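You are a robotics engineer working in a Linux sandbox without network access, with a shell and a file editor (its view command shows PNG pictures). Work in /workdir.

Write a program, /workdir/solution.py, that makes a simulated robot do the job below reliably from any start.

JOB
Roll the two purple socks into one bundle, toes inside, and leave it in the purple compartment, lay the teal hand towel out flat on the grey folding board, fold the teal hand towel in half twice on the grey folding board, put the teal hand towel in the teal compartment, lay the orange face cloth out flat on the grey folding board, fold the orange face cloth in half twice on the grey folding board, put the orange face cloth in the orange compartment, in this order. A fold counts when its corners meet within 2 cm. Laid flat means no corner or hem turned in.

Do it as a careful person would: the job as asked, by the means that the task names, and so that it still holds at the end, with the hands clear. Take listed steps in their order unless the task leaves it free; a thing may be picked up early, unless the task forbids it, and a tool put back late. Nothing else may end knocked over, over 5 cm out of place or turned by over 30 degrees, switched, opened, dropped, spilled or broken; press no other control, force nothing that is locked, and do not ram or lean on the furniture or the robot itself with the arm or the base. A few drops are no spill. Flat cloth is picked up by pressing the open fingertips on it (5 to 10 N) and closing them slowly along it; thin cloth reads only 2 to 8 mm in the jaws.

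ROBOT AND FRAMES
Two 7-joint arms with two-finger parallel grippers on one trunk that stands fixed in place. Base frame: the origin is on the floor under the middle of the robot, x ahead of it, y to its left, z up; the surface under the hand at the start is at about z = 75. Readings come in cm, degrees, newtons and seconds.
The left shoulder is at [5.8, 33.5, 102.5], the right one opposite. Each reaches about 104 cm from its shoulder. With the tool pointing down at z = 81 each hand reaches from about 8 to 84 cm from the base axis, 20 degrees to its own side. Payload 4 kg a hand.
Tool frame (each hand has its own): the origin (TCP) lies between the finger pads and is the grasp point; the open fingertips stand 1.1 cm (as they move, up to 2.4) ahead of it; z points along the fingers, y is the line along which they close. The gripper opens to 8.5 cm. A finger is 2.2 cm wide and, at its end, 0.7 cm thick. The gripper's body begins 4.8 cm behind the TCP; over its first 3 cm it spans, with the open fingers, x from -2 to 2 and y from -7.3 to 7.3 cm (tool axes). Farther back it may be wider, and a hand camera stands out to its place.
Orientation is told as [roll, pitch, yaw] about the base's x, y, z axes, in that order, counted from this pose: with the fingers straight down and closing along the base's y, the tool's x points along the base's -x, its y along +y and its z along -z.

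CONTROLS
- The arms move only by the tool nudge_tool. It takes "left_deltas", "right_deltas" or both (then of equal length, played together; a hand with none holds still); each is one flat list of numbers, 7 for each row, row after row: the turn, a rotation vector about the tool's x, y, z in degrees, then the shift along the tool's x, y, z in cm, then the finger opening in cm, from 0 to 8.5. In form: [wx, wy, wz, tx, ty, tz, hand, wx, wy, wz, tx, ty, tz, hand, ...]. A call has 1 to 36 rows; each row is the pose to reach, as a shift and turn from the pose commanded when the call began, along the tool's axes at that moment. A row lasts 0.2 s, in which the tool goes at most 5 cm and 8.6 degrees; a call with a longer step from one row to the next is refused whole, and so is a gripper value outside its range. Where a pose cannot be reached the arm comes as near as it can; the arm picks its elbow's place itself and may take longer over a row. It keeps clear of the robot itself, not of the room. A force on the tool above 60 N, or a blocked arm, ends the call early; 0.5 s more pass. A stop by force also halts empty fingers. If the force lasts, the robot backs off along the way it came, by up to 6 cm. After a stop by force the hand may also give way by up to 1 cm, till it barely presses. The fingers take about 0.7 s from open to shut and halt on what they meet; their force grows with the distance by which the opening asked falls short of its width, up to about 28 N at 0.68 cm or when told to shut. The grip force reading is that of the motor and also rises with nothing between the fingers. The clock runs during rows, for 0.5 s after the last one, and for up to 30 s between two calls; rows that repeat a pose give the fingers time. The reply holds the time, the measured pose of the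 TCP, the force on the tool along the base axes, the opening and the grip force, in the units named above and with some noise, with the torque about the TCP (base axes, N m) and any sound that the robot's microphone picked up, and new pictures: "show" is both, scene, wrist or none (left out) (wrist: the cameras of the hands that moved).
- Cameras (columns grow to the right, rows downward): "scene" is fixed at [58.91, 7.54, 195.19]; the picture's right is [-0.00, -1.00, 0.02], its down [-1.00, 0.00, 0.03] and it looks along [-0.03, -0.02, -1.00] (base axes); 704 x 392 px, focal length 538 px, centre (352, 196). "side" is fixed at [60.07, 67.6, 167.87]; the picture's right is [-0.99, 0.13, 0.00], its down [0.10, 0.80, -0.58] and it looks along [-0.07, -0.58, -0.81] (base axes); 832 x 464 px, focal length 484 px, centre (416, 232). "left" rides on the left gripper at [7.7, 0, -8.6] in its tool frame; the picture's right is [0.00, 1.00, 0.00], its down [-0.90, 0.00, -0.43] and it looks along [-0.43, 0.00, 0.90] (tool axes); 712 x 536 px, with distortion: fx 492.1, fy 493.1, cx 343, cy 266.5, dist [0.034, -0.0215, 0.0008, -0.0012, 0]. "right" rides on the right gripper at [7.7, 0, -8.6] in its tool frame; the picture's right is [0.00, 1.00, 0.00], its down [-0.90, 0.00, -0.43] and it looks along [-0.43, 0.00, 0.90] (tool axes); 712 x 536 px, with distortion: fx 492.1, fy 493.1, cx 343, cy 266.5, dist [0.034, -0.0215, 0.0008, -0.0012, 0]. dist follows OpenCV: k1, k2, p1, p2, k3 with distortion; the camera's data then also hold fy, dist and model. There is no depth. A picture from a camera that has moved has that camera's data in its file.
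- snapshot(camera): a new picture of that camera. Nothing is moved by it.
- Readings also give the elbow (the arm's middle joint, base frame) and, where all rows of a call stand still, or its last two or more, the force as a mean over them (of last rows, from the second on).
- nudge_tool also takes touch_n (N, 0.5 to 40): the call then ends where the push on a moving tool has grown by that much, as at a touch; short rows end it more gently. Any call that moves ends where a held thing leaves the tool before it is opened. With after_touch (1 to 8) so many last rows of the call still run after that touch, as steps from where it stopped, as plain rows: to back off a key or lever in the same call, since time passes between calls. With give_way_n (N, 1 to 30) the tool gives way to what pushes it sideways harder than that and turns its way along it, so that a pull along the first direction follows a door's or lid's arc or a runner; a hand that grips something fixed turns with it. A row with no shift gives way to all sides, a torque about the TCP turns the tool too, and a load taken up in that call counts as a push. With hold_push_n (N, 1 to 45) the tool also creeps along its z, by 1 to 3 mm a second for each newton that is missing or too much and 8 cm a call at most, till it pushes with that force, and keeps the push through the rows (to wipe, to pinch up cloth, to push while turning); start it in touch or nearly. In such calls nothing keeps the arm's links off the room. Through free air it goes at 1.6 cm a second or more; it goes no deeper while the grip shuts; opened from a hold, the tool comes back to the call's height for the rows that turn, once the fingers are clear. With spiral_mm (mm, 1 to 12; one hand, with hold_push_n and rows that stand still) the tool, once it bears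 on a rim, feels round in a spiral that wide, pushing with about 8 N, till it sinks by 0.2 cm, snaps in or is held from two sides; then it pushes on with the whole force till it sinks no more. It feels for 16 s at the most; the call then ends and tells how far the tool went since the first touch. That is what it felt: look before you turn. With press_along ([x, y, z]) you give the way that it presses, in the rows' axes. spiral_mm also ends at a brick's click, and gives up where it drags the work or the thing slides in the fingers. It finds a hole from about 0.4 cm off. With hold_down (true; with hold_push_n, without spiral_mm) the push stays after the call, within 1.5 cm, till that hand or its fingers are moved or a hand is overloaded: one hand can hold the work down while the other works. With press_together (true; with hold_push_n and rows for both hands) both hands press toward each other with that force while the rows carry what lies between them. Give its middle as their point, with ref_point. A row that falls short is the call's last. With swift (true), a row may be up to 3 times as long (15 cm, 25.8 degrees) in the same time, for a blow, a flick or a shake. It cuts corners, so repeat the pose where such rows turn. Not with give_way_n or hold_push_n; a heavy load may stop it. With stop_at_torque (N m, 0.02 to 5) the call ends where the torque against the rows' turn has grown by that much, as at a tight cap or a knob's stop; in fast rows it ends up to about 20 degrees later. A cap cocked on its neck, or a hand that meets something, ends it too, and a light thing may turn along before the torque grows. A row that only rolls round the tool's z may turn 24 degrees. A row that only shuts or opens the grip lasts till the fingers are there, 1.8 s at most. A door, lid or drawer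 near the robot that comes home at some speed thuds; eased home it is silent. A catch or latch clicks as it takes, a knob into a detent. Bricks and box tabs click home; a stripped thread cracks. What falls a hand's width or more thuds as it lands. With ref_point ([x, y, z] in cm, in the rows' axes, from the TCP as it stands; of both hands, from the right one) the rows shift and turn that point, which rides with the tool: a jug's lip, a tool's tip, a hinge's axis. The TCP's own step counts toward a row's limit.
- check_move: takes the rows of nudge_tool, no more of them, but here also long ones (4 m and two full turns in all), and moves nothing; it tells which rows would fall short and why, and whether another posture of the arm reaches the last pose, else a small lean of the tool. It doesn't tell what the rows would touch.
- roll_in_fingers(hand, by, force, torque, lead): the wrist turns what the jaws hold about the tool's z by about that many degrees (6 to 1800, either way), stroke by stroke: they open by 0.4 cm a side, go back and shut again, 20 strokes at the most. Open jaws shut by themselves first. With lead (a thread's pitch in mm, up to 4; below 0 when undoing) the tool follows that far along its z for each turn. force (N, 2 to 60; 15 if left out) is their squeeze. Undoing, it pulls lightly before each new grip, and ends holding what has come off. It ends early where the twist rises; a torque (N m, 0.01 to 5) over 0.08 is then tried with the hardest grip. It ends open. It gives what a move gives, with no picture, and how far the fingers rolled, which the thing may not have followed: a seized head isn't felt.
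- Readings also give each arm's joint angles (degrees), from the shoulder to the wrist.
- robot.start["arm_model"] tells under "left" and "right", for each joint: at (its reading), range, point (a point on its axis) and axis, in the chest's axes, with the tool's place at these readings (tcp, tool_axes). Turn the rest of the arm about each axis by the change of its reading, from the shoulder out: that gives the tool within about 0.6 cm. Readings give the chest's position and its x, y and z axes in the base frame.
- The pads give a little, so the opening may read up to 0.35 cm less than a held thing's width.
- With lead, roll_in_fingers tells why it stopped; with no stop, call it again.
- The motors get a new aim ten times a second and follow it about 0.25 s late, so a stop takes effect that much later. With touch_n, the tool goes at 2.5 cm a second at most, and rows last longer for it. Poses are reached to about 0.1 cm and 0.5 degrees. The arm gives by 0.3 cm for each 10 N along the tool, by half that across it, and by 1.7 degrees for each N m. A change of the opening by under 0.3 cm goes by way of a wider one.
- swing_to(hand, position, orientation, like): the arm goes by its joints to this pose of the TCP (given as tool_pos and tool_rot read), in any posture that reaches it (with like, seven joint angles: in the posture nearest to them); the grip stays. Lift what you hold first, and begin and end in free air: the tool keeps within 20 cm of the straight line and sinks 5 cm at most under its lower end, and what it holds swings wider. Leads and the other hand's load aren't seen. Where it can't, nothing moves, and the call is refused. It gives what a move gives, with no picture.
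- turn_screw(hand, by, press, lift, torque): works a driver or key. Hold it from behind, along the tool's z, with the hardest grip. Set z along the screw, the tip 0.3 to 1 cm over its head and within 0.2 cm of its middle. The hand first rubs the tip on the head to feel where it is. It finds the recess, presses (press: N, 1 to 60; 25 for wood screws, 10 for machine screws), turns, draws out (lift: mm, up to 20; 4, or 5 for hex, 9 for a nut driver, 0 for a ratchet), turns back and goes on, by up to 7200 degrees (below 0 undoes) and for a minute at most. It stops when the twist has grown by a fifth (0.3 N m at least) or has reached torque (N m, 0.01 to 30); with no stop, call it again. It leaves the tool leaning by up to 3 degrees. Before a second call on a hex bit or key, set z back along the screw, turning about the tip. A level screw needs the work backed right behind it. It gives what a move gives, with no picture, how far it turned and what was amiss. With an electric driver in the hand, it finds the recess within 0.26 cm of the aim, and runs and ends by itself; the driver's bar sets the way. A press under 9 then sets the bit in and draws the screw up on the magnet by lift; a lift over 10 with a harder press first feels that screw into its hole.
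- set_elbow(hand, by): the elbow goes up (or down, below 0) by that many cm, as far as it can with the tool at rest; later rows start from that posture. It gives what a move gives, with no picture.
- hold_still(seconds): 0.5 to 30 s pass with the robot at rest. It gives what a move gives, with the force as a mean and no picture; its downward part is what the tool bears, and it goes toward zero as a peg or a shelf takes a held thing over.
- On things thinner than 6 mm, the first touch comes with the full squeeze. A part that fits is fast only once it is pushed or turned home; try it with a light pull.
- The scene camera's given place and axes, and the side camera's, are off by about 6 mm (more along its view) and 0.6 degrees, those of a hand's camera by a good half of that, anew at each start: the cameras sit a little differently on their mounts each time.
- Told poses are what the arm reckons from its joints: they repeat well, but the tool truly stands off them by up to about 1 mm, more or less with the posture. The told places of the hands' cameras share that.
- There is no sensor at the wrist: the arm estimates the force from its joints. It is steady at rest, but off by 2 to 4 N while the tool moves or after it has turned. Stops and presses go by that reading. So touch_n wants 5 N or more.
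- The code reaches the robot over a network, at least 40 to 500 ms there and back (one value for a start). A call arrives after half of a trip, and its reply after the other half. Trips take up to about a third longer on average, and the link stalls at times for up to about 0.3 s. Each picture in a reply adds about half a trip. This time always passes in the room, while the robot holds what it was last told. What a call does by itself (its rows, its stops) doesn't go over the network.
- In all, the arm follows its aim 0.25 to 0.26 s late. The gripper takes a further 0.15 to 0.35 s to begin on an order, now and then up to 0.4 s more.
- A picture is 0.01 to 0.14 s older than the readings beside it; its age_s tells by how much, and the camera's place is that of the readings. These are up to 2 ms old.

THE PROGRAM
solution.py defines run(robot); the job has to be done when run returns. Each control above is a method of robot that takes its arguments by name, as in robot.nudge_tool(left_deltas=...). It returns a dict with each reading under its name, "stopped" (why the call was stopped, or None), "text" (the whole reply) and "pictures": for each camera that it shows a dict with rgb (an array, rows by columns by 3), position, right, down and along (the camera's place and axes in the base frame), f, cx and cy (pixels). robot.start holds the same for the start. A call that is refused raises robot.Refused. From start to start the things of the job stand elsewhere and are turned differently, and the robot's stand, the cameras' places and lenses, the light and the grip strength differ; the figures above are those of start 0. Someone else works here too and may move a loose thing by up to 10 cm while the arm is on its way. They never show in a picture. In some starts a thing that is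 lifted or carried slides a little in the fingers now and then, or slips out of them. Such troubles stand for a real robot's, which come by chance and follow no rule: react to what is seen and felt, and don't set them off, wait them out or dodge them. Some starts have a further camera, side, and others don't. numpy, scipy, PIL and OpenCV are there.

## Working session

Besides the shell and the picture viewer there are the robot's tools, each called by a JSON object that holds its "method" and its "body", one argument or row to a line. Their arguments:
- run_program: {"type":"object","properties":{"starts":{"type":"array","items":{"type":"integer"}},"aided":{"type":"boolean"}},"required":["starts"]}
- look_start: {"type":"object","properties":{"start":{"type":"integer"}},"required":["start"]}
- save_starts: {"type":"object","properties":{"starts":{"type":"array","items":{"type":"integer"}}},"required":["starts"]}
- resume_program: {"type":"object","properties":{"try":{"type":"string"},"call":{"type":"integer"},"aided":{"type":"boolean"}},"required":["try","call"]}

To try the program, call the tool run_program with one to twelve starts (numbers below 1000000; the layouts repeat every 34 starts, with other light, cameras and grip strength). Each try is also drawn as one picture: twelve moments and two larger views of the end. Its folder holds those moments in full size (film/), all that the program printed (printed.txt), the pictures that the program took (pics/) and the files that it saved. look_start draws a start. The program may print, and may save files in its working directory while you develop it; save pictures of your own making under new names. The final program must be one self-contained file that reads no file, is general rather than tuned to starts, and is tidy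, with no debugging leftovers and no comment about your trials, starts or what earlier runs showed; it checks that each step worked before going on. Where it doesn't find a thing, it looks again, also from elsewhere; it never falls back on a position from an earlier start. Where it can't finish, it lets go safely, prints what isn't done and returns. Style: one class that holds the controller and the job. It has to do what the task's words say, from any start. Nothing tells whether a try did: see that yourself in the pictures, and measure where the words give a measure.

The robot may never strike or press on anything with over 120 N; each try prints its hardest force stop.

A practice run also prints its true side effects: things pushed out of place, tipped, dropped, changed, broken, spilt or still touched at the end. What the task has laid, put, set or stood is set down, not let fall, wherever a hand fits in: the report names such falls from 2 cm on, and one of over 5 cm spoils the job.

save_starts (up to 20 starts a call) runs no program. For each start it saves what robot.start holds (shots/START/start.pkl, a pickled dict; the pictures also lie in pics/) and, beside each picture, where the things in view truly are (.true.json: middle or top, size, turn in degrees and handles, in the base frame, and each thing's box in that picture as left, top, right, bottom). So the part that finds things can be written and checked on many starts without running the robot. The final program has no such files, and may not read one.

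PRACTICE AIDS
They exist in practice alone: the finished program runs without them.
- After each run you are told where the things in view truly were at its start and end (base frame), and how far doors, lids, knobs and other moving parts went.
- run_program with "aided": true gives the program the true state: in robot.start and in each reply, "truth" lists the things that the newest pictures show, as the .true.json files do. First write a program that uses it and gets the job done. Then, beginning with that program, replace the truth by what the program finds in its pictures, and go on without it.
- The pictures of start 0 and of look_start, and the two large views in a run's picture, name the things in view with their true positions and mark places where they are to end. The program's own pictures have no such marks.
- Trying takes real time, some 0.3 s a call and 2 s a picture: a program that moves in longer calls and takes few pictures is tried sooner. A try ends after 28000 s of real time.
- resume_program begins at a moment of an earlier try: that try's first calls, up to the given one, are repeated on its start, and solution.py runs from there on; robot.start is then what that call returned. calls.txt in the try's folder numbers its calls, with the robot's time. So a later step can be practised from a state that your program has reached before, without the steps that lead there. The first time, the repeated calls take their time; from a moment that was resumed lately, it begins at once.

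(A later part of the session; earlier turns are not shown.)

```bash
cd /workdir/dev; ls -la; wc -l a_*.py b_*.py c_*.py d_*.py e_*.py f_*.py g_*.py dev.py e13.py; ls /workdir/runs | tail -15
```

```text
total 301552
drwxr-xr-x 3 agent agent      4096 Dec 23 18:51 .
drwxr-xr-x 8 agent agent      4096 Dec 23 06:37 ..
-rw-r--r-- 1 agent agent      6011 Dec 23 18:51 a_head.py
-rw-r--r-- 1 agent agent       836 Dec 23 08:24 ana.py
-rw-r--r-- 1 agent agent      1113 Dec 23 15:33 ana10.py
-rw-r--r-- 1 agent agent      1113 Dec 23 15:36 ana11.py
-rw-r--r-- 1 agent agent      1024 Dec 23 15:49 ana12.py
-rw-r--r-- 1 agent agent      1933 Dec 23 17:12 ana13.py
-rw-r--r-- 1 agent agent      1251 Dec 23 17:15 ana14.py
-rw-r--r-- 1 agent agent      1211 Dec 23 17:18 ana15.py
-rw-r--r-- 1 agent agent      2529 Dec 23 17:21 ana16.py
-rw-r--r-- 1 agent agent      2630 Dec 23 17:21 ana17.py
-rw-r--r-- 1 agent agent      1086 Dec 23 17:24 ana18.py
-rw-r--r-- 1 agent agent      1281 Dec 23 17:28 ana19.py
-rw-r--r-- 1 agent agent      1602 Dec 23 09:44 ana2.py
-rw-r--r-- 1 agent agent      1219 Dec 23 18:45 ana20.py
-rw-r--r-- 1 agent agent      1217 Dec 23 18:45 ana21.py
-rw-r--r-- 1 agent agent      1220 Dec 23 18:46 ana22.py
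-rw-r--r-- 1 agent agent      1308 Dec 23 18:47 ana23.py
-rw-r--r-- 1 agent agent      1187 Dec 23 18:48 ana24.py
-rw-r--r-- 1 agent agent       923 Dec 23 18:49 ana25.py
-rw-r--r-- 1 agent agent       708 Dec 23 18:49 ana26.py
-rw-r--r-- 1 agent agent       586 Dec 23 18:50 ana27.py
-rw-r--r-- 1 agent agent      2489 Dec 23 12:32 ana3.py
-rw-r--r-- 1 agent agent       725 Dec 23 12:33 ana4.py
-rw-r--r-- 1 agent agent       608 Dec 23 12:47 ana5.py
-rw-r--r-- 1 agent agent      2548 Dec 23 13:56 ana6.py
-rw-r--r-- 1 agent agent      1953 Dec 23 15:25 ana7.py
-rw-r--r-- 1 agent agent      1082 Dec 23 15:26 ana8.py
-rw-r--r-- 1 agent agent      1636 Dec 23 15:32 ana9.py
-rw-r--r-- 1 agent agent     10477 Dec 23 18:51 b_arm.py
-rwxr-xr-x 1 agent agent       158 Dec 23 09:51 build.sh
-rw-r--r-- 1 agent agent     15918 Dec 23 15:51 c_see.py
-rw-r--r-- 1 agent agent       970 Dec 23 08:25 crop.py
-rw-r--r-- 1 agent agent      1189 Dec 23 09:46 crop2.py
-rw-r--r-- 1 agent agent      1249 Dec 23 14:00 crop3.py
-rw-r--r-- 1 agent agent  15513341 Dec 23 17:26 crops.pkl
-rw-r--r-- 1 agent agent      7738 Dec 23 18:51 d_socks.py
-rw-r--r-- 1 agent agent      7401 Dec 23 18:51 dev.py
-rw-r--r-- 1 agent agent      5822 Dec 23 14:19 e10.py
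-rw-r--r-- 1 agent agent      1764 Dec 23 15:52 e11.py
-rw-r--r-- 1 agent agent      1821 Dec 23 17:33 e12.py
-rw-r--r-- 1 agent agent      1795 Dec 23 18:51 e13.py
-rw-r--r-- 1 agent agent      1708 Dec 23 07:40 e5.py
-rw-r--r-- 1 agent agent      3181 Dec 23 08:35 e6.py
-rw-r--r-- 1 agent agent      2073 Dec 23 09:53 e7.py
-rw-r--r-- 1 agent agent      2140 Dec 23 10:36 e8.py
-rw-r--r-- 1 agent agent     11723 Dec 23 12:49 e9.py
-rw-r--r-- 1 agent agent     13394 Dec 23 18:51 e_cloth.py
-rw-r--r-- 1 agent agent       279 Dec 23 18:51 ed.py
-rw-r--r-- 1 agent agent     13491 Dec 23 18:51 f_fold.py
-rw-r--r-- 1 agent agent     10908 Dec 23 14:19 f_fold_old.txt
-rw-r--r-- 1 agent agent      3765 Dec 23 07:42 fake.py
-rw-r--r-- 1 agent agent      1667 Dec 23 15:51 g_job.py
-rw-r--r-- 1 agent agent     64229 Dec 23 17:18 looks.pkl
-rw-r--r-- 1 agent agent      1085 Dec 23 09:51 mk_table.py
-rw-r--r-- 1 agent agent       701 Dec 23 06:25 mont.py
drwxr-xr-x 5 agent agent      4096 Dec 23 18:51 old
-rw-r--r-- 1 agent agent       795 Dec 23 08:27 pinches.py
-rw-r--r-- 1 agent agent      1047 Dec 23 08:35 plans.py
-rw-r--r-- 1 agent agent       967 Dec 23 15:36 plot.py
-rw-r--r-- 1 agent agent      1069 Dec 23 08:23 sheet.py
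-rw-r--r-- 1 agent agent      1413 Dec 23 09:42 sheet2.py
-rw-r--r-- 1 agent agent       950 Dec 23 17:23 show_pk.py
-rw-r--r-- 1 agent agent      1079 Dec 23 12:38 show_top.py
-rw-r--r-- 1 agent agent      1174 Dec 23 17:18 show_top2.py
-rw-r--r-- 1 agent agent 292709519 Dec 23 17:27 small.pkl
-rw-r--r-- 1 agent agent     12203 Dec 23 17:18 strokes.pkl
-rw-r--r-- 1 agent agent      1575 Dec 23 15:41 t_bin.py
-rw-r--r-- 1 agent agent      1590 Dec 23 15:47 t_bin2.py
-rw-r--r-- 1 agent agent      1221 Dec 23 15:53 t_bin3.py
-rw-r--r-- 1 agent agent      1391 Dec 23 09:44 t_choice.py
-rw-r--r-- 1 agent agent      1777 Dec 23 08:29 t_corner.py
-rw-r--r-- 1 agent agent      1312 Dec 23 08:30 t_corner2.py
-rw-r--r-- 1 agent agent      1050 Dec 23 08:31 t_corner3.py
-rw-r--r-- 1 agent agent      1035 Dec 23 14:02 t_end.py
-rw-r--r-- 1 agent agent      1002 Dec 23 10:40 t_fake.py
-rw-r--r-- 1 agent agent       916 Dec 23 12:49 t_fake2.py
-rw-r--r-- 1 agent agent       933 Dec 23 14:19 t_fake3.py
-rw-r--r-- 1 agent agent      1537 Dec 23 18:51 t_fake4.py
-rw-r--r-- 1 agent agent      1889 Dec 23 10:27 t_fit.py
-rw-r--r-- 1 agent agent      1892 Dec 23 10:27 t_fit2.py
-rw-r--r-- 1 agent agent      3788 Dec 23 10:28 t_fit3.py
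-rw-r--r-- 1 agent agent       914 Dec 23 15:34 t_half.py
-rw-r--r-- 1 agent agent      1093 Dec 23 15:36 t_half2.py
-rw-r--r-- 1 agent agent      1649 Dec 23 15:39 t_half3.py
-rw-r--r-- 1 agent agent      1091 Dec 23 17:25 t_lean.py
-rw-r--r-- 1 agent agent      1547 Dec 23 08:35 t_pair.py
-rw-r--r-- 1 agent agent       870 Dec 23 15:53 t_reach.py
-rw-r--r-- 1 agent agent      1410 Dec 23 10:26 t_set.py
-rw-r--r-- 1 agent agent       657 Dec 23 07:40 t_spot.py
-rw-r--r-- 1 agent agent      1161 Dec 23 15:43 t_stack.py
-rw-r--r-- 1 agent agent      2046 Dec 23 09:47 t_top.py
-rw-r--r-- 1 agent agent      1112 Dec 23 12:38 t_top2.py
-rw-r--r-- 1 agent agent      1280 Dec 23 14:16 t_top3.py
-rw-r--r-- 1 agent agent       731 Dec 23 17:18 t_top4.py
-rw-r--r-- 1 agent agent      1355 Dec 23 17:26 t_top5.py
-rw-r--r-- 1 agent agent      2339 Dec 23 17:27 t_top6.py
-rw-r--r-- 1 agent agent      3042 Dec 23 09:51 table.py
-rw-r--r-- 1 agent agent       427 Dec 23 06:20 truth.py
-rw-r--r-- 1 agent agent      2437 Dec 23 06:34 v1.py
-rw-r--r-- 1 agent agent      1434 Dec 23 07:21 v2.py
  173 a_head.py
  203 b_arm.py
  303 c_see.py
  128 d_socks.py
  211 e_cloth.py
  236 f_fold.py
   39 g_job.py
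   98 dev.py
   36 e13.py
 1427 total
015_start97
015_start98
015_start99
016_start104
016_start105
016_start108
016_start109
016_start110
016_start111
016_start112
016_start113
016_start114
016_start115
016_start116
016_start121
```

```bash
cd /workdir/dev; cat a_head.py b_arm.py
```

```text
"""Roll a pair of socks, fold two cloths and sort all three into their compartments.

All places are in the folding board's frame: the origin on the middle of its top,
u away from the robot, v to the left, z up, in cm.
"""
import re
from collections import namedtuple

import cv2
import numpy as np
from scipy import ndimage, optimize
from scipy.spatial.transform import Rotation

HANDS = ('left', 'right')
SIDE = {'left': 1, 'right': -1}
OPEN = 8.5
UP = np.array([0.0, 0.0, 1.0])
DOWN = np.diag([-1.0, 1.0, -1.0])
CAMERA = np.array([7.7, 0.0, -8.6])
CAMERA_AIM = np.array([-0.43, 0.0, 0.903])
POSTURE = (0, 35, -20, 80, 0, 70)

MAT = (18.5, 21.45)
BACK = 19.6
FLOOR = -0.7
CLOTH_SIZE = {'teal': (39.5, 24.5), 'orange': (24.5, 24.5)}
TINT = {'purple': (0.21, 0.34), 'teal': (-0.44, -0.05), 'orange': (0.41, -0.55)}
PALER = {'purple': 0.5, 'teal': 0.36, 'orange': 0.6}
GAP_LIMITS = (1.5, 1.5, 1.6, 1.6, 1.7, 1.7, 1.8, 1.9, 2.0, 2.0)
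HAND_HULL = ((0, 5.0, -6, 1.5), (0, -5.0, -6, 1.5), (7.7, 0, -9, 3.5), (0, 0, -14, 5.0), (0, 0, -31, 6.5))

CELL = 0.1
U, V = np.meshgrid(np.arange(24, -26, -CELL), np.arange(64, -64, -CELL), indexing='ij')
GRID = np.stack([U, V, 0 * U], -1)
ON_MAT = (np.abs(U) < MAT[0] - 0.6) & (np.abs(V) < MAT[1] - 0.6)
AT_BOARD = (np.abs(U) < MAT[0] + 5.5) & (np.abs(V) < MAT[1] + 3)


Grip = namedtuple('Grip', 'tip axes width closing', defaults=[None])


class GaveUp(Exception):
    pass


def vec(*values):
    return np.array(values, float)


def at(point, z):
    return vec(point[0], point[1], z)


def length(v):
    return float(np.linalg.norm(v))


def unit(v):
    return v / max(length(v), 1e-9)


def way(degrees):
    return vec(np.cos(np.radians(degrees)), np.sin(np.radians(degrees)), 0)


def heading(v):
    return float(np.degrees(np.arctan2(v[1], v[0])))


def wrap(degrees, around=0.0, period=360.0):
    return (degrees - around + period / 2) % period - period / 2 + around


def turn(axis, degrees):
    return Rotation.from_rotvec(unit(axis) * np.radians(degrees)).as_matrix()


def tilt(toward, degrees):
    """The turn that makes downward fingers point toward a heading."""
    return turn(way(toward - 90), degrees)


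def attitude(yaw, lean=0.0, toward=0.0):
    return tilt(toward, lean) @ turn(UP, yaw) @ DOWN


def angle_between(a, b):
    return float(np.degrees(Rotation.from_matrix(a.T @ b).magnitude()))


def tip_ahead(opening):
    return 2.4 - 1.3 * (opening / OPEN) ** 2


def over(tip, axes, opening):
    """The TCP that puts the fingertips' middle over tip and their lowest edge at its height."""
    low = 1.0 * abs(axes[2, 0]) + (opening / 2 + 0.6) * abs(axes[2, 1])
    return tip + low * UP - tip_ahead(opening) * axes[:, 2]


def edge_grip(point, inward, upright, depth, thickness, steepest):
    """A grip with one finger on the board beside the cloth's edge at point and the other on the cloth, depth farther in.

    That finger stays in its place and clamps the layers; the hand leans so that the first one keeps to the board.
    """
    widths = np.linspace(depth + 0.9, thickness, max(7, round(1.6 * depth)))
    leans = [tilt(heading(inward), min(np.degrees(np.arcsin(thickness / (w + 0.7))), steepest)) for w in widths]
    tips = [depth * inward - w / 2 * lean @ inward for w, lean in zip(widths, leans)]
    places = [tip - (tip_ahead(w) + tip_ahead(widths[0])) / 2 * lean @ upright[:, 2] for tip, w, lean in zip(tips, widths, leans)]
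    closing = [(place - places[0], lean @ leans[0].T, w) for place, lean, w in zip(places, leans, widths)]
    return Grip(at(point + tips[0], 0.25), leans[0] @ upright, widths[0], closing[1:] + [(*closing[-1][:2], 0)])


def cell(points):
    """The plan's rows and columns at these points."""
    return tuple(np.clip(np.round((GRID[0, 0, k] - points[..., k]) / CELL).astype(int), 0, U.shape[k] - 1) for k in (0, 1))


def disc(radius):
    size = 2 * round(radius / CELL) + 1
    return cv2.getStructuringElement(cv2.MORPH_ELLIPSE, (size, size))


def morph(mask, how, radius):
    return cv2.morphologyEx(mask.astype('u1'), how, disc(radius)) > 0


def area(mask):
    return float(mask.sum()) * CELL ** 2


def blobs(mask, least):
    """The mask's connected parts of at least that area, holes filled, the largest first."""
    labels, count = ndimage.label(mask)
    sizes = np.bincount(labels.ravel(), minlength=count + 1)[1:] * CELL ** 2
    return [ndimage.binary_fill_holes(labels == k + 1) for k in np.argsort(-sizes) if sizes[k] >= least]


def resample(line, step):
    run = np.r_[0, np.cumsum(np.linalg.norm(np.diff(line, axis=0), axis=1))]
    return np.stack([np.interp(np.arange(0, run[-1], step), run, column) for column in line.T], -1)


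def outline(mask):
    """The mask's rim, anticlockwise, one point a millimetre."""
    rim = max(cv2.findContours(mask.astype('u1'), cv2.RETR_EXTERNAL, cv2.CHAIN_APPROX_NONE)[0], key=len)[:, 0]
    rim = ndimage.gaussian_filter1d(GRID[rim[:, 1], rim[:, 0]], 1.5, axis=0, mode='wrap')
    rim = resample(np.vstack([rim, rim[:1]]), 0.1)
    return rim if np.cross(rim, np.roll(rim, -1, 0))[:, 2].sum() > 0 else rim[::-1]


def box(mask):
    """The corners of a roughly oblong mask: near left, near right, far right, far left."""
    rim = outline(mask)
    yaw = wrap(cv2.minAreaRect(rim[:, :2].astype('f4'))[2], 0, 90)
    return np.array([rim[np.argmax(rim @ way(yaw + a))] + 0.15 * way(yaw + a) for a in (135, 225, 315, 45)])


def within(corners, margin):
    """The part of the plan that lies inside an oblong, by that margin."""
    sides = zip(corners, np.roll(corners, -1, 0))
    return np.min([(GRID - a) @ unit(np.cross(UP, b - a)) for a, b in sides], 0) > margin


def facing(corners, k):
    """The two directions in which an oblong's near corner k faces: toward the robot and to the side."""
    return np.array([unit(corners[:2].sum(0) - corners[2:].sum(0)), unit(corners[[k, 3 - k]].sum(0) - corners[[1 - k, 2 + k]].sum(0))])


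def widest(points):
    return float(np.linalg.norm(points[:, None] - points, axis=-1).max())



class Job:
    def __init__(self, robot):
        self.robot = robot
        self.state = dict(robot.start)
        self.grip = {hand: OPEN for hand in HANDS}
        self.origin, self.axes = np.zeros(3), np.eye(3)
        self.mount = {hand: np.zeros(6) for hand in HANDS}
        self.white = {}
        self.bins = {}
        self.last_held, self.missed = [], []
        self.alarmed = False

    # Arms

    def pos(self, hand):
        return self.axes.T @ (vec(*self.state[hand + '_tool_pos']) - self.origin)

    def rot(self, hand):
        told = Rotation.from_euler('xyz', self.state[hand + '_tool_rot'], degrees=True)
        return self.axes.T @ told.as_matrix() @ DOWN

    def tip(self, hand):
        return self.pos(hand) + tip_ahead(self.grip[hand]) * self.rot(hand)[:, 2]

    def holds(self, hand):
        return self.grip[hand] == 0 and self.state[hand + '_opening'] > 0.09

    def local(self, *point):
        return self.axes.T @ (vec(*point) - self.origin)

    def shoulder(self, hand):
        return self.local(6.0, 33.5 * SIDE[hand], 102.5)

    def nearer_hand(self, *points):
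        return min(HANDS, key=lambda hand: max(length(p - self.shoulder(hand)) for p in points))

    def wrist_yaw(self, hand, yaw, period=360.0):
        """The yaw that equals this one and lies in the middle of what the wrist can turn."""
        middle = 150 if period == 360 else 75
        return wrap(yaw, middle * SIDE[hand] - heading(self.axes[:, 0]), period)

    def reaches(self, hand, point, axes):
        """Whether the arm gets there: elbow up, wrist neither straight nor at its stop, hand clear of the wall."""
        if any(point[0] + axes[0] @ ball[:3] + ball[3] > BACK for ball in HAND_HULL):
            return False
        arm = point - 31.0 * axes[:, 2] - self.shoulder(hand)
        span = length(arm)
        if not 30 < span < 72.3 or length(arm - 42 * UP) < 37:
            return False
        along = arm / span
        rise = unit(UP - along * along[2])
        bend = np.arccos((span ** 2 + 31.4 ** 2 - 42.1 ** 2) / (2 * span * 31.4))
        forearm = along * np.cos(bend) - rise * np.sin(bend)
        beneath = -along * np.sin(bend) - rise * np.cos(bend)
        return forearm @ axes[:, 2] > -0.3 and beneath @ axes[:, 2] > 0.2

    def fit(self, hand, tip, axes, opening=0.0):
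        """A pose with the fingertips at tip, leaning only as far from axes as the arm's reach demands."""
        outward = heading(tip - self.shoulder(hand))
        for lean in range(0, 70, 2):
            leans = [turn(axes[:, 1], s * lean) for s in (1, -1)] + [tilt(outward, s * max(lean - 14, 0)) for s in (1, -1)]
            for option in leans:
                pose = over(tip, option @ axes, opening), option @ axes
                if self.reaches(hand, *pose):
                    return pose
        axes = tilt(outward, 50) @ axes
        return over(tip, axes, opening), axes

    def call(self, name, **args):
        reply = getattr(self.robot, name)(**args)
        self.state.update(reply, pictures=reply.get('pictures') or {})
        return reply

    def move(self, paths, step=4.6, spin=8.2, show=None, retries=3, **options):
        """Take the hands through their waypoints (position, axes, opening; None or nothing keeps one)."""
        now = {h: (self.pos(h), self.rot(h), self.grip[h]) for h in paths}
        base, rows = dict(now), {h: [] for h in paths}
        for k in range(max(map(len, paths.values()))):
            goal, count = {}, 1
            for h, path in paths.items():
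                given = (tuple(path[k]) if k < len(path) else ()) + (None,) * 3
                goal[h] = tuple(old if new is None else new for old, new in zip(now[h], given))
                count = max(count, length(goal[h][0] - now[h][0]) / step, angle_between(now[h][1], goal[h][1]) / spin)
            count = int(np.ceil(count - 1e-6))
            for h in paths:
                (p0, r0, g0), (p1, r1, g1) = now[h], goal[h]
                swing = Rotation.from_matrix(r0.T @ r1).as_rotvec()
                for f in np.arange(1, count + 1) / count:
                    rows[h].append((p0 + f * (p1 - p0), r0 @ Rotation.from_rotvec(f * swing).as_matrix(), g0 + f * (g1 - g0)))
            now = goal
        total, first = len(next(iter(rows.values()))), 0
        while first < total:
            last = first + 1
            while last < min(total, first + 36) and all(angle_between(base[h][1], rows[h][last][1]) < 170 for h in paths):
                last += 1
            args = dict(options, show=show) if show and last == total else dict(options)
            for h in paths:
                p0, r0, _ = base[h]
                flat = []
                for p, r, g in rows[h][first:last]:
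                    flat += [*Rotation.from_matrix(r0.T @ r).as_rotvec(degrees=True), *(r0.T @ (p - p0)), np.clip(g, 0, OPEN)]
                args[h + '_deltas'] = [round(float(x), 4) for x in flat]
                base[h] = rows[h][last - 1]
                self.grip[h] = base[h][2]
            try:
                stopped = self.call('nudge_tool', **args)['stopped']
            except self.robot.Refused:
                self.call('hold_still', seconds=0.5)
                return False
            if stopped:
                row = re.search(r'row (\d+)', stopped)
                done = min(first + int(row.group(1)), last) - 1 if row else first
                for h in paths:
                    self.grip[h] = rows[h][done][2]
                if 'left the tool' not in stopped or not retries:
                    return False
                rest = {h: rows[h][done:] for h in paths}
                if 'hold_push_n' in options:
                    rest = {h: [(at(p, self.pos(h)[2]), r, g) for p, r, g in rest[h]] for h in paths}
                return self.move(rest, step * 1.02, spin * 1.02, show, retries - 1, **options)
            if any(length(self.pos(h) - base[h][0]) > 2.5 for h in paths):
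                return False
            first = last
        return True

    def swing(self, hand, point, axes):
        """Go by the joints to a pose, in the posture that leaves the arm the most room."""
        world = self.axes @ axes
        yaw = wrap(heading(world[:, 1]) - 90, 150 * SIDE[hand])
        try:
            self.call('swing_to', hand=hand, position=(self.axes @ point + self.origin).tolist(),
                      orientation=Rotation.from_matrix(world @ DOWN).as_euler('xyz', degrees=True).tolist(),
                      like=[*POSTURE, 150 - yaw * SIDE[hand]])
        except self.robot.Refused:
            return False
        return True

    def wound_up(self, hand):
        joints = self.state[hand + '_joint angles']
        yaw = wrap(heading((self.axes @ self.rot(hand))[:, 1]) - 90, 150 * SIDE[hand])
        return (abs(joints[2] - POSTURE[2]) > 55 or abs(joints[4]) > 80 or joints[5] < 0
                or abs(joints[6] + yaw * SIDE[hand] - 150) > 130)

    def travel(self, poses, clear=11.0, show=None):
        """Bring empty hands to these poses (position, axes, opening), passing well above the table."""
        paths = {}
        for h, (point, axes, opening) in poses.items():
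            here, held = self.pos(h), self.rot(h)
            start, end = at(here, max(here[2], clear)), at(point, max(point[2], clear))
            yaws = [self.wrist_yaw(h, heading(r[:, 1]) - 90) for r in (held, axes)]
            half = (yaws[1] - yaws[0]) / 2
            one, other = turn(UP, half) @ held, turn(UP, -half) @ axes
            upright = Rotation.from_matrix([one, other]).mean().as_matrix()
            aim = unit(held[:, 2] + axes[:, 2])
            normal = np.cross(upright[:, 2], aim)
            midway = turn(normal + 1e-9, np.degrees(np.arcsin(min(length(normal), 1)))) @ upright
            paths[h] = [(start,), ((start + end) / 2, midway, opening), (end, axes), (point,), ()]
        arrived = self.move(paths, step=9, spin=17, swift=True, show=show)
        astray = [h for h in poses if self.wound_up(h) or length(self.pos(h) - poses[h][0]) > 1
                  or angle_between(self.rot(h), poses[h][1]) > 4]
        if astray or not arrived:
            for h in astray:
                if self.pos(h)[2] < clear + 4:
                    self.move({h: [(at(self.pos(h), clear + 4),)]})
                self.swing(h, at(poses[h][0], max(poses[h][0][2], clear + 4)), poses[h][1])
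            arrived = self.move({h: [poses[h], ()] for h in poses}, show=show)
        return arrived

    def pinch(self, grips, watch=None, push=7.5):
        """Press the open fingertips on cloth and close them; whether each hand then holds some.

        With watch (colour, mask) it first looks whether the thing still lies as it was seen, unless it has just been seen anew.
        """
        poses = {h: self.fit(h, grip.tip, grip.axes, grip.width) for h, grip in grips.items()}
        watch = None if self.alarmed else watch
        if not self.travel({h: (p + 7 * UP, r, grips[h].width) for h, (p, r) in poses.items()}, show='wrist' if watch else None):
            return False
        self.alarmed = bool(watch) and self.moved(list(grips), *watch)
        if self.alarmed:
            return False
        if not self.move({h: [(p + 2 * UP,), (p + 0.9 * UP,), (p + 0.3 * UP,)] for h, (p, r) in poses.items()}, step=3):
            return False
        paths = {}
        for h, grip in grips.items():
            closing = grip.closing or [(0.35 * f * poses[h][1][:, 0], np.eye(3), (1 - f) * grip.width) for f in np.arange(1, 8) / 7]
            paths[h] = [()] * 4 + [(self.pos(h) + shift, lean @ self.rot(h), width) for shift, lean, width in closing] + [()] * 2
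        if self.stage == 'stow':
            self.move({h: [()] * 4 for h in grips}, hold_push_n=push)
            self.note('pressed')
            paths = {h: [(self.pos(h) + shift, lean @ self.rot(h), width) for shift, lean, width in grips[h].closing] + [()] * 2 for h in grips}
        self.move(paths, hold_push_n=push, show='wrist')
        return all(self.holds(h) for h in grips)

    def let_go(self, hands, width=3.0, shift=0 * UP, away=0 * UP):
        """Open while shifting, slide off and rise."""
        paths = {}
        for h in hands:
            p = self.pos(h) + shift
            paths[h] = [(p - shift / 2, None, width / 2), (p, None, width), (), (), (p + away + 0.6 * UP,), (p + 1.2 * away + 3 * UP,),
                        (p + 1.2 * away + 6 * UP,)]
        self.move(paths, step=3)
```

```bash
cd /workdir/dev; cat f_fold.py
```

```text
    # Folding

    def top_corner(self, mask, corner, outward):
        """The corner of the uppermost layer, bounded by the shadows along its hems, near a corner of the outline."""
        near = mask & (np.linalg.norm(GRID - corner, axis=-1) < 11)
        crease = ndimage.gaussian_filter(self.crease, 1.0)
        plain = near & (crease < np.median(crease[near]) + 0.27)
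        middle = blobs(morph(plain, cv2.MORPH_OPEN, 1.3), 5)
        if not middle:
            return corner - 5 * outward
        points = GRID[ndimage.binary_dilation(middle[0], iterations=12, mask=plain)]
        return points[np.argmax(points @ outward)] + 0.2 * outward

    def layer_corners(self, mask, k, expected, drag):
        """Where the layers' corners lie at the near corner k of a folded cloth, the lowest first.

        The uppermost is seen; the others follow it by their shares in drag, and are bounded by the outline.
        """
        rim, outward = outline(mask), facing(box(mask), k)
        diagonal = unit(outward.sum(0))
        corner = rim[np.argmax(rim @ diagonal)]
        layers = expected + np.outer(drag, self.top_corner(mask, corner, diagonal) - expected[-1])
        for direction in outward:
            reach, out = np.max(rim[np.linalg.norm(rim - corner, axis=1) < 3.0] @ direction), layers @ direction
            bounded = np.minimum(out[:-1], reach + 0.1)
            if reach > out[-1] + 0.7:
                bounded[np.argmax(out[:-1])] = reach - 0.05
            layers[:-1] += np.outer(bounded - out[:-1], direction)
        return layers

    def has_size(self, mask, colour, shares):
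        """Whether a mask is an oblong whose sides are about these shares of the cloth's."""
        if mask is None:
            return False
        corners, sides = box(mask), np.multiply(CLOTH_SIZE[colour], shares)
        found = np.linalg.norm(corners - np.roll(corners, -1, 0), axis=1).reshape(2, 2).mean(0)
        return np.abs(found - sides).max() < 3.5 and area(mask) > 0.85 * np.prod(found)

    def turn_over(self, uprights, goals, cant, height, full, gain):
        """Carry the held edges in an arc to their goals and let them down; whether they stayed in the fingers.

        Jaws that read less than full have let some cloth slip through, and go that much farther.
        """
        starts = {h: at(self.tip(h), 0) for h in goals}
        courses = {h: unit(goals[h] - starts[h]) for h in goals}

        def axes(h, share):
            return tilt(heading(courses[h]), -cant * share) @ uprights[h]

        def arc(h, stations):
            chord = goals[h] - starts[h]
            return [self.fit(h, starts[h] + f * chord + (z * length(chord) / 2 + f * height) * UP, axes(h, f)) for f, z in stations]

        self.move({h: arc(h, ((0.08, 0.3), (0.3, 0.72), (0.55, 0.82), (0.8, 0.52))) for h in goals}, step=2.5)
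        self.note('late')
        goals = {h: goals[h] + np.clip(gain * (full - self.state[h + '_opening']), 0, 1.6) * courses[h] for h in goals}
        self.move({h: arc(h, ((0.95, 0.16), (1, 0))) + [()] for h in goals}, step=2.5, show='wrist')
        held = all(map(self.holds, goals))
        self.note('put')
        self.release(courses)
        return held

    def release(self, courses):
        """Open so that the cloth's end falls forward, clear of the front finger, while the rear finger stays in its place."""
        opening, rising = {}, {}
        for h, course in courses.items():
            point = self.pos(h) + 2.0 * course + 0.3 * UP
            opening[h] = [(None, None, self.state[h + '_opening'] + 0.9), ((self.pos(h) + point) / 2, None, 3.2), (point, None, 5.2), (), (), ()]
            swept = point + 2.5 * course
            rising[h] = [(swept,), (swept + 2 * UP,), (swept + 6 * UP,)]
        self.move(opening, step=2.2, show='wrist')
        self.note('opened')
        self.move(rising, step=2.2)

    def fold_first(self, colour, flat, lead):
        """Bring the two far corners onto the near ones, shifted by lead; whether both were held all the way."""
        grips, uprights, goals = {}, {}, {}
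        for h, (far, near, far_other, near_other) in zip(HANDS, (flat[[3, 0, 2, 1]], flat[[2, 1, 3, 0]])):
            inward, along = unit(near - far), unit(far_other - far)
            uprights[h] = attitude(wrap(heading(inward) - 180) + 90 * SIDE[h], 12, heading(along))
            grips[h] = edge_grip(far + 1.6 * along, inward, uprights[h], 2.8, 0.3, self.P['f1'])
            goals[h] = near + lead + 1.6 * unit(near_other - near) - 2.9 * inward
        if not self.pinch(grips, (colour, self.coloured(colour))):
            self.let_go(HANDS)
            return False
        self.note('pinched')
        return self.turn_over(uprights, goals, 4, 1.7, 0.44, 6.0)

    def stroke(self, strokes, z):
        """Slide the upper layer along with closed fingertips at height z; strokes: for each hand the corner, its facing and its shift."""
        poses, paths = {h: self.park(h) for h in HANDS}, {}
        for h, (corner, outward, shift) in strokes.items():
            spot = corner - (3.2 + 4 * (outward @ shift < -0.7 * max(length(shift), 1))) @ outward
            point, axes = self.fit(h, at(spot, z), attitude(90 * SIDE[h], 12 * (len(strokes) - 1), -90 * SIDE[h]))
            poses[h], shift = (point + 4 * UP, axes, 0), shift + 0.3 * unit(shift)
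            paths[h] = ([(point + k * UP,) for k in (1.5, 0.5, 0, 0)] + [(point + f * shift,) for f in np.arange(1, 7) / 6]
                        + [(point + shift + k * UP,) for k in (0, 0.5, 1.5, 4.5)])
        if self.travel(poses):
            self.move(paths, step=3.1)

    def true_up(self, colour, pairs, lead):
        """Stroke the halved cloth till its corners meet; gives the pair of corners at each end, or None."""
        drags = [(0, 1), (0, 1)]
        for strokes_left in range(4, -1, -1):
            self.look(1.0, (pairs[0][0] + vec(2, -1.5, 0), pairs[1][0] + vec(2, 1.5, 0)), 36)
            mask = self.cloth(colour)
            if not self.has_size(mask, colour, (1, 0.5)):
                return None
            pairs, strokes = [self.layer_corners(mask, k, pairs[k], drags[k]) for k in (0, 1)], {}
            for k, (lower, upper) in enumerate(pairs):
                if length(lower + lead - upper) > (0.75 if strokes_left > 2 else 1.0):
                    strokes[HANDS[k]] = upper, facing(box(mask), k), lower + lead - upper
            gap, drags = max(map(widest, pairs)), [(0.25 * (h in strokes), 1) for h in HANDS]
            self.note('first', np.array(pairs)[..., :2].ravel(), gap)
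            if not strokes or not strokes_left or gap > 6:
                return pairs if gap < 1.9 else None
            self.stroke(strokes, 0.7)

    def fold_second(self, colour, pairs, stay):
        """Bring one end of the halved cloth onto the other (stay: 0 where the left end stays, 1 for the right).

        Gives where the four corners should then lie, or None if the end was not gripped.
        """
        hand, other, half, shown = HANDS[1 - stay], HANDS[stay], box(self.cloth(colour)), self.coloured(colour)
        ends = [pair.mean(0) - 3.0 * facing(half, stay)[0] for pair in pairs]
        inward, moving = unit(ends[stay] - ends[1 - stay]), pairs[1 - stay]
        margin = abs((moving[1] - moving[0]) @ inward) / 2
        depth, upright = 4.2, attitude(wrap(heading(inward) + 90, 150 * SIDE[hand], 180))
        self.travel({other: self.park(other)})
        if not self.pinch({hand: edge_grip(ends[1 - stay] - margin * inward, inward, upright, depth, *self.P['pinch2'])}, (colour, shown)):
            self.let_go([hand])
            return None
        self.note('pinched')
        self.turn_over({hand: upright}, {hand: ends[stay] - (depth - 0.2 - margin) * inward}, 10, 2.8, 0.68, 3.0)
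        skew = (facing(half, 1 - stay) @ (moving[1] - moving[0]) + (-0.3, 1.9)) @ facing(half, stay)
        return np.vstack([pairs[stay], pairs[stay].mean(0) + skew / 2, pairs[stay].mean(0) - skew / 2])

    def view_packet(self, colour, stay, expected, drag):
        """Look at the quartered cloth; gives its four corners, or None if it has lost its shape."""
        self.look_at(HANDS[stay], expected[0] + vec(2, -3 * SIDE[HANDS[stay]], 0), 1.6, 36)
        mask = self.cloth(colour)
        return self.layer_corners(mask, stay, expected, drag) if self.has_size(mask, colour, (0.5, 0.5)) else None

    def square_up(self, colour, stay, layers):
        """Stroke the quartered cloth for as long as that brings its corners closer; gives them, or None."""
        drag, shifts = (0, 0, 1, 1), [vec(u, v, 0) for u in np.arange(-3, 3.1, 0.2) for v in np.arange(-3, 3.1, 0.2)]
        for strokes_left in (3, 2, 1, 0):
            layers = self.view_packet(colour, stay, layers, drag)
            if layers is None:
                return None
            drag = (0, 0.35, 0.6, 1)
            shift = min(shifts, key=lambda s: widest(layers + np.outer(drag, s)) + 0.1 * length(s))
            if not strokes_left or not 1.3 < widest(layers) < 5 or widest(layers + np.outer(drag, shift)) > widest(layers) - 0.25:
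                return layers
            self.stroke({HANDS[stay]: (layers[-1], facing(box(self.cloth(colour)), stay), shift)}, 1.55)

    def fold(self, colour, flat, stay):
        """Fold the flat cloth in half twice; gives its four corners, the lowest first, or None.

        The inner layer takes the shorter way round the second fold, so the first fold leads by half of that.
        """
        lead = 0.9 * facing(flat, stay)[1]
        if not self.fold_first(colour, flat, lead):
            return None
        pairs = [np.array([corner, corner]) - 0.15 * facing(flat, stay)[0] for corner in flat[:2]]
        for _ in range(3):
            pairs = self.true_up(colour, pairs, lead)
            if pairs is None:
                return None
            expected = self.fold_second(colour, pairs, stay)
            if expected is not None:
                return self.square_up(colour, stay, expected)
        return None

    # Putting a cloth away

    def grip_packet(self, colour, stay, layers):
        """Pinch the quartered cloth by its four corners together; gives its outline's corners and the corners' places, or None."""
        hand, way_of = HANDS[stay], self.P['stow']
        for attempt in range(3):
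            layers = self.view_packet(colour, stay, layers, (1, 1, 1, 1))
            if layers is None:
                break
            packet = box(self.cloth(colour))
            inward, middle = -unit(facing(packet, stay).sum(0)), layers.mean(0)
            edge = middle + np.min((layers - middle) @ inward) * inward
            on_board = (np.abs(edge - inward)[:2] < np.add(MAT, 0.3)).all()
            grip = edge_grip(edge, inward, attitude(heading(inward) + 90 * SIDE[hand]), 7.2, way_of['thick'] if on_board else 0.8, way_of['cant'])
            self.note('before', dict(packet=packet, edge=edge, on_board=on_board))
            pinched = self.pinch({hand: grip}, (colour, self.coloured(colour)))
            if pinched and self.state[hand + '_opening'] > (0.8, 0.7, 0)[attempt]:
                return packet, layers
            if pinched:
                self.note('thin')
                self.move({hand: [(self.pos(hand) + 1.8 * UP,)]})
                self.release({hand: -inward})
            else:
                self.let_go([hand], 6.0)
        return None

    def stow_cloth(self, colour, stay, layers):
        """Carry the quartered cloth hanging and lay it in its compartment; gives its four corners there, or None."""
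        hand, way_of = HANDS[stay], self.P['stow']
        self.check_sorter(colour)
        gripped = self.grip_packet(colour, stay, layers)
        if gripped is None:
            return None
        self.note('pinched')
        (packet, layers), walls, spot, axes = gripped, self.destination(colour), at(self.tip(hand), 0), self.rot(hand)
        tail, square = packet[2 + stay] - spot, facing(walls, stay)
        hang = length(tail)
        lifting = [at(spot + f * tail, z * hang) for f, z in ((0.02, 0.25), (0.2, 0.6), (0.5, 0.9))] + [at(spot + 0.6 * tail, hang + 5)]
        self.move({hand: [self.fit(hand, p, axes) for p in lifting] + [()]}, step=2.3)
        self.note('hanging')
        twist = turn(UP, wrap(heading(square[0]) - heading(facing(packet, stay)[0])))
        spare = max(length(walls[0] - walls[1]) - length(packet[0] - packet[1]) - 7, 0) / 2
        goal = walls.mean(0) + twist @ (spot - packet.mean(0)) + (0.2, spare) @ square
        tail, axes, back, floor = twist @ tail, twist @ axes, unit(square.sum(0)), self.floor_z()
        laying = ((1, hang + 5 - floor), (1, hang + 0.5), (0.5, 0.75 * hang), (0.22, 0.42 * hang + 1), (0.06, way_of['height'] + 1.3), (0, way_of['height']))
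        if self.holds(hand):
            self.move({hand: [self.fit(hand, at(goal + f * tail, floor + z), axes) for f, z in laying] + [()]}, step=2, show='wrist')
        self.note('put', dict(goal=goal, expected=goal + (packet - spot) @ twist.T))
        self.release({hand: back})
        return self.view_stowed(colour, stay, layers @ twist.T)

    def destination(self, colour):
        return self.bins[colour]

    def floor_z(self):
        return FLOOR

    def view_stowed(self, colour, stay, layers):
        self.view_compartment(colour)
        mask = self.contents(colour)
        return self.layer_corners(mask, stay, layers, (1, 1, 1, 1)) if self.has_size(mask, colour, (0.5, 0.5)) else None
```

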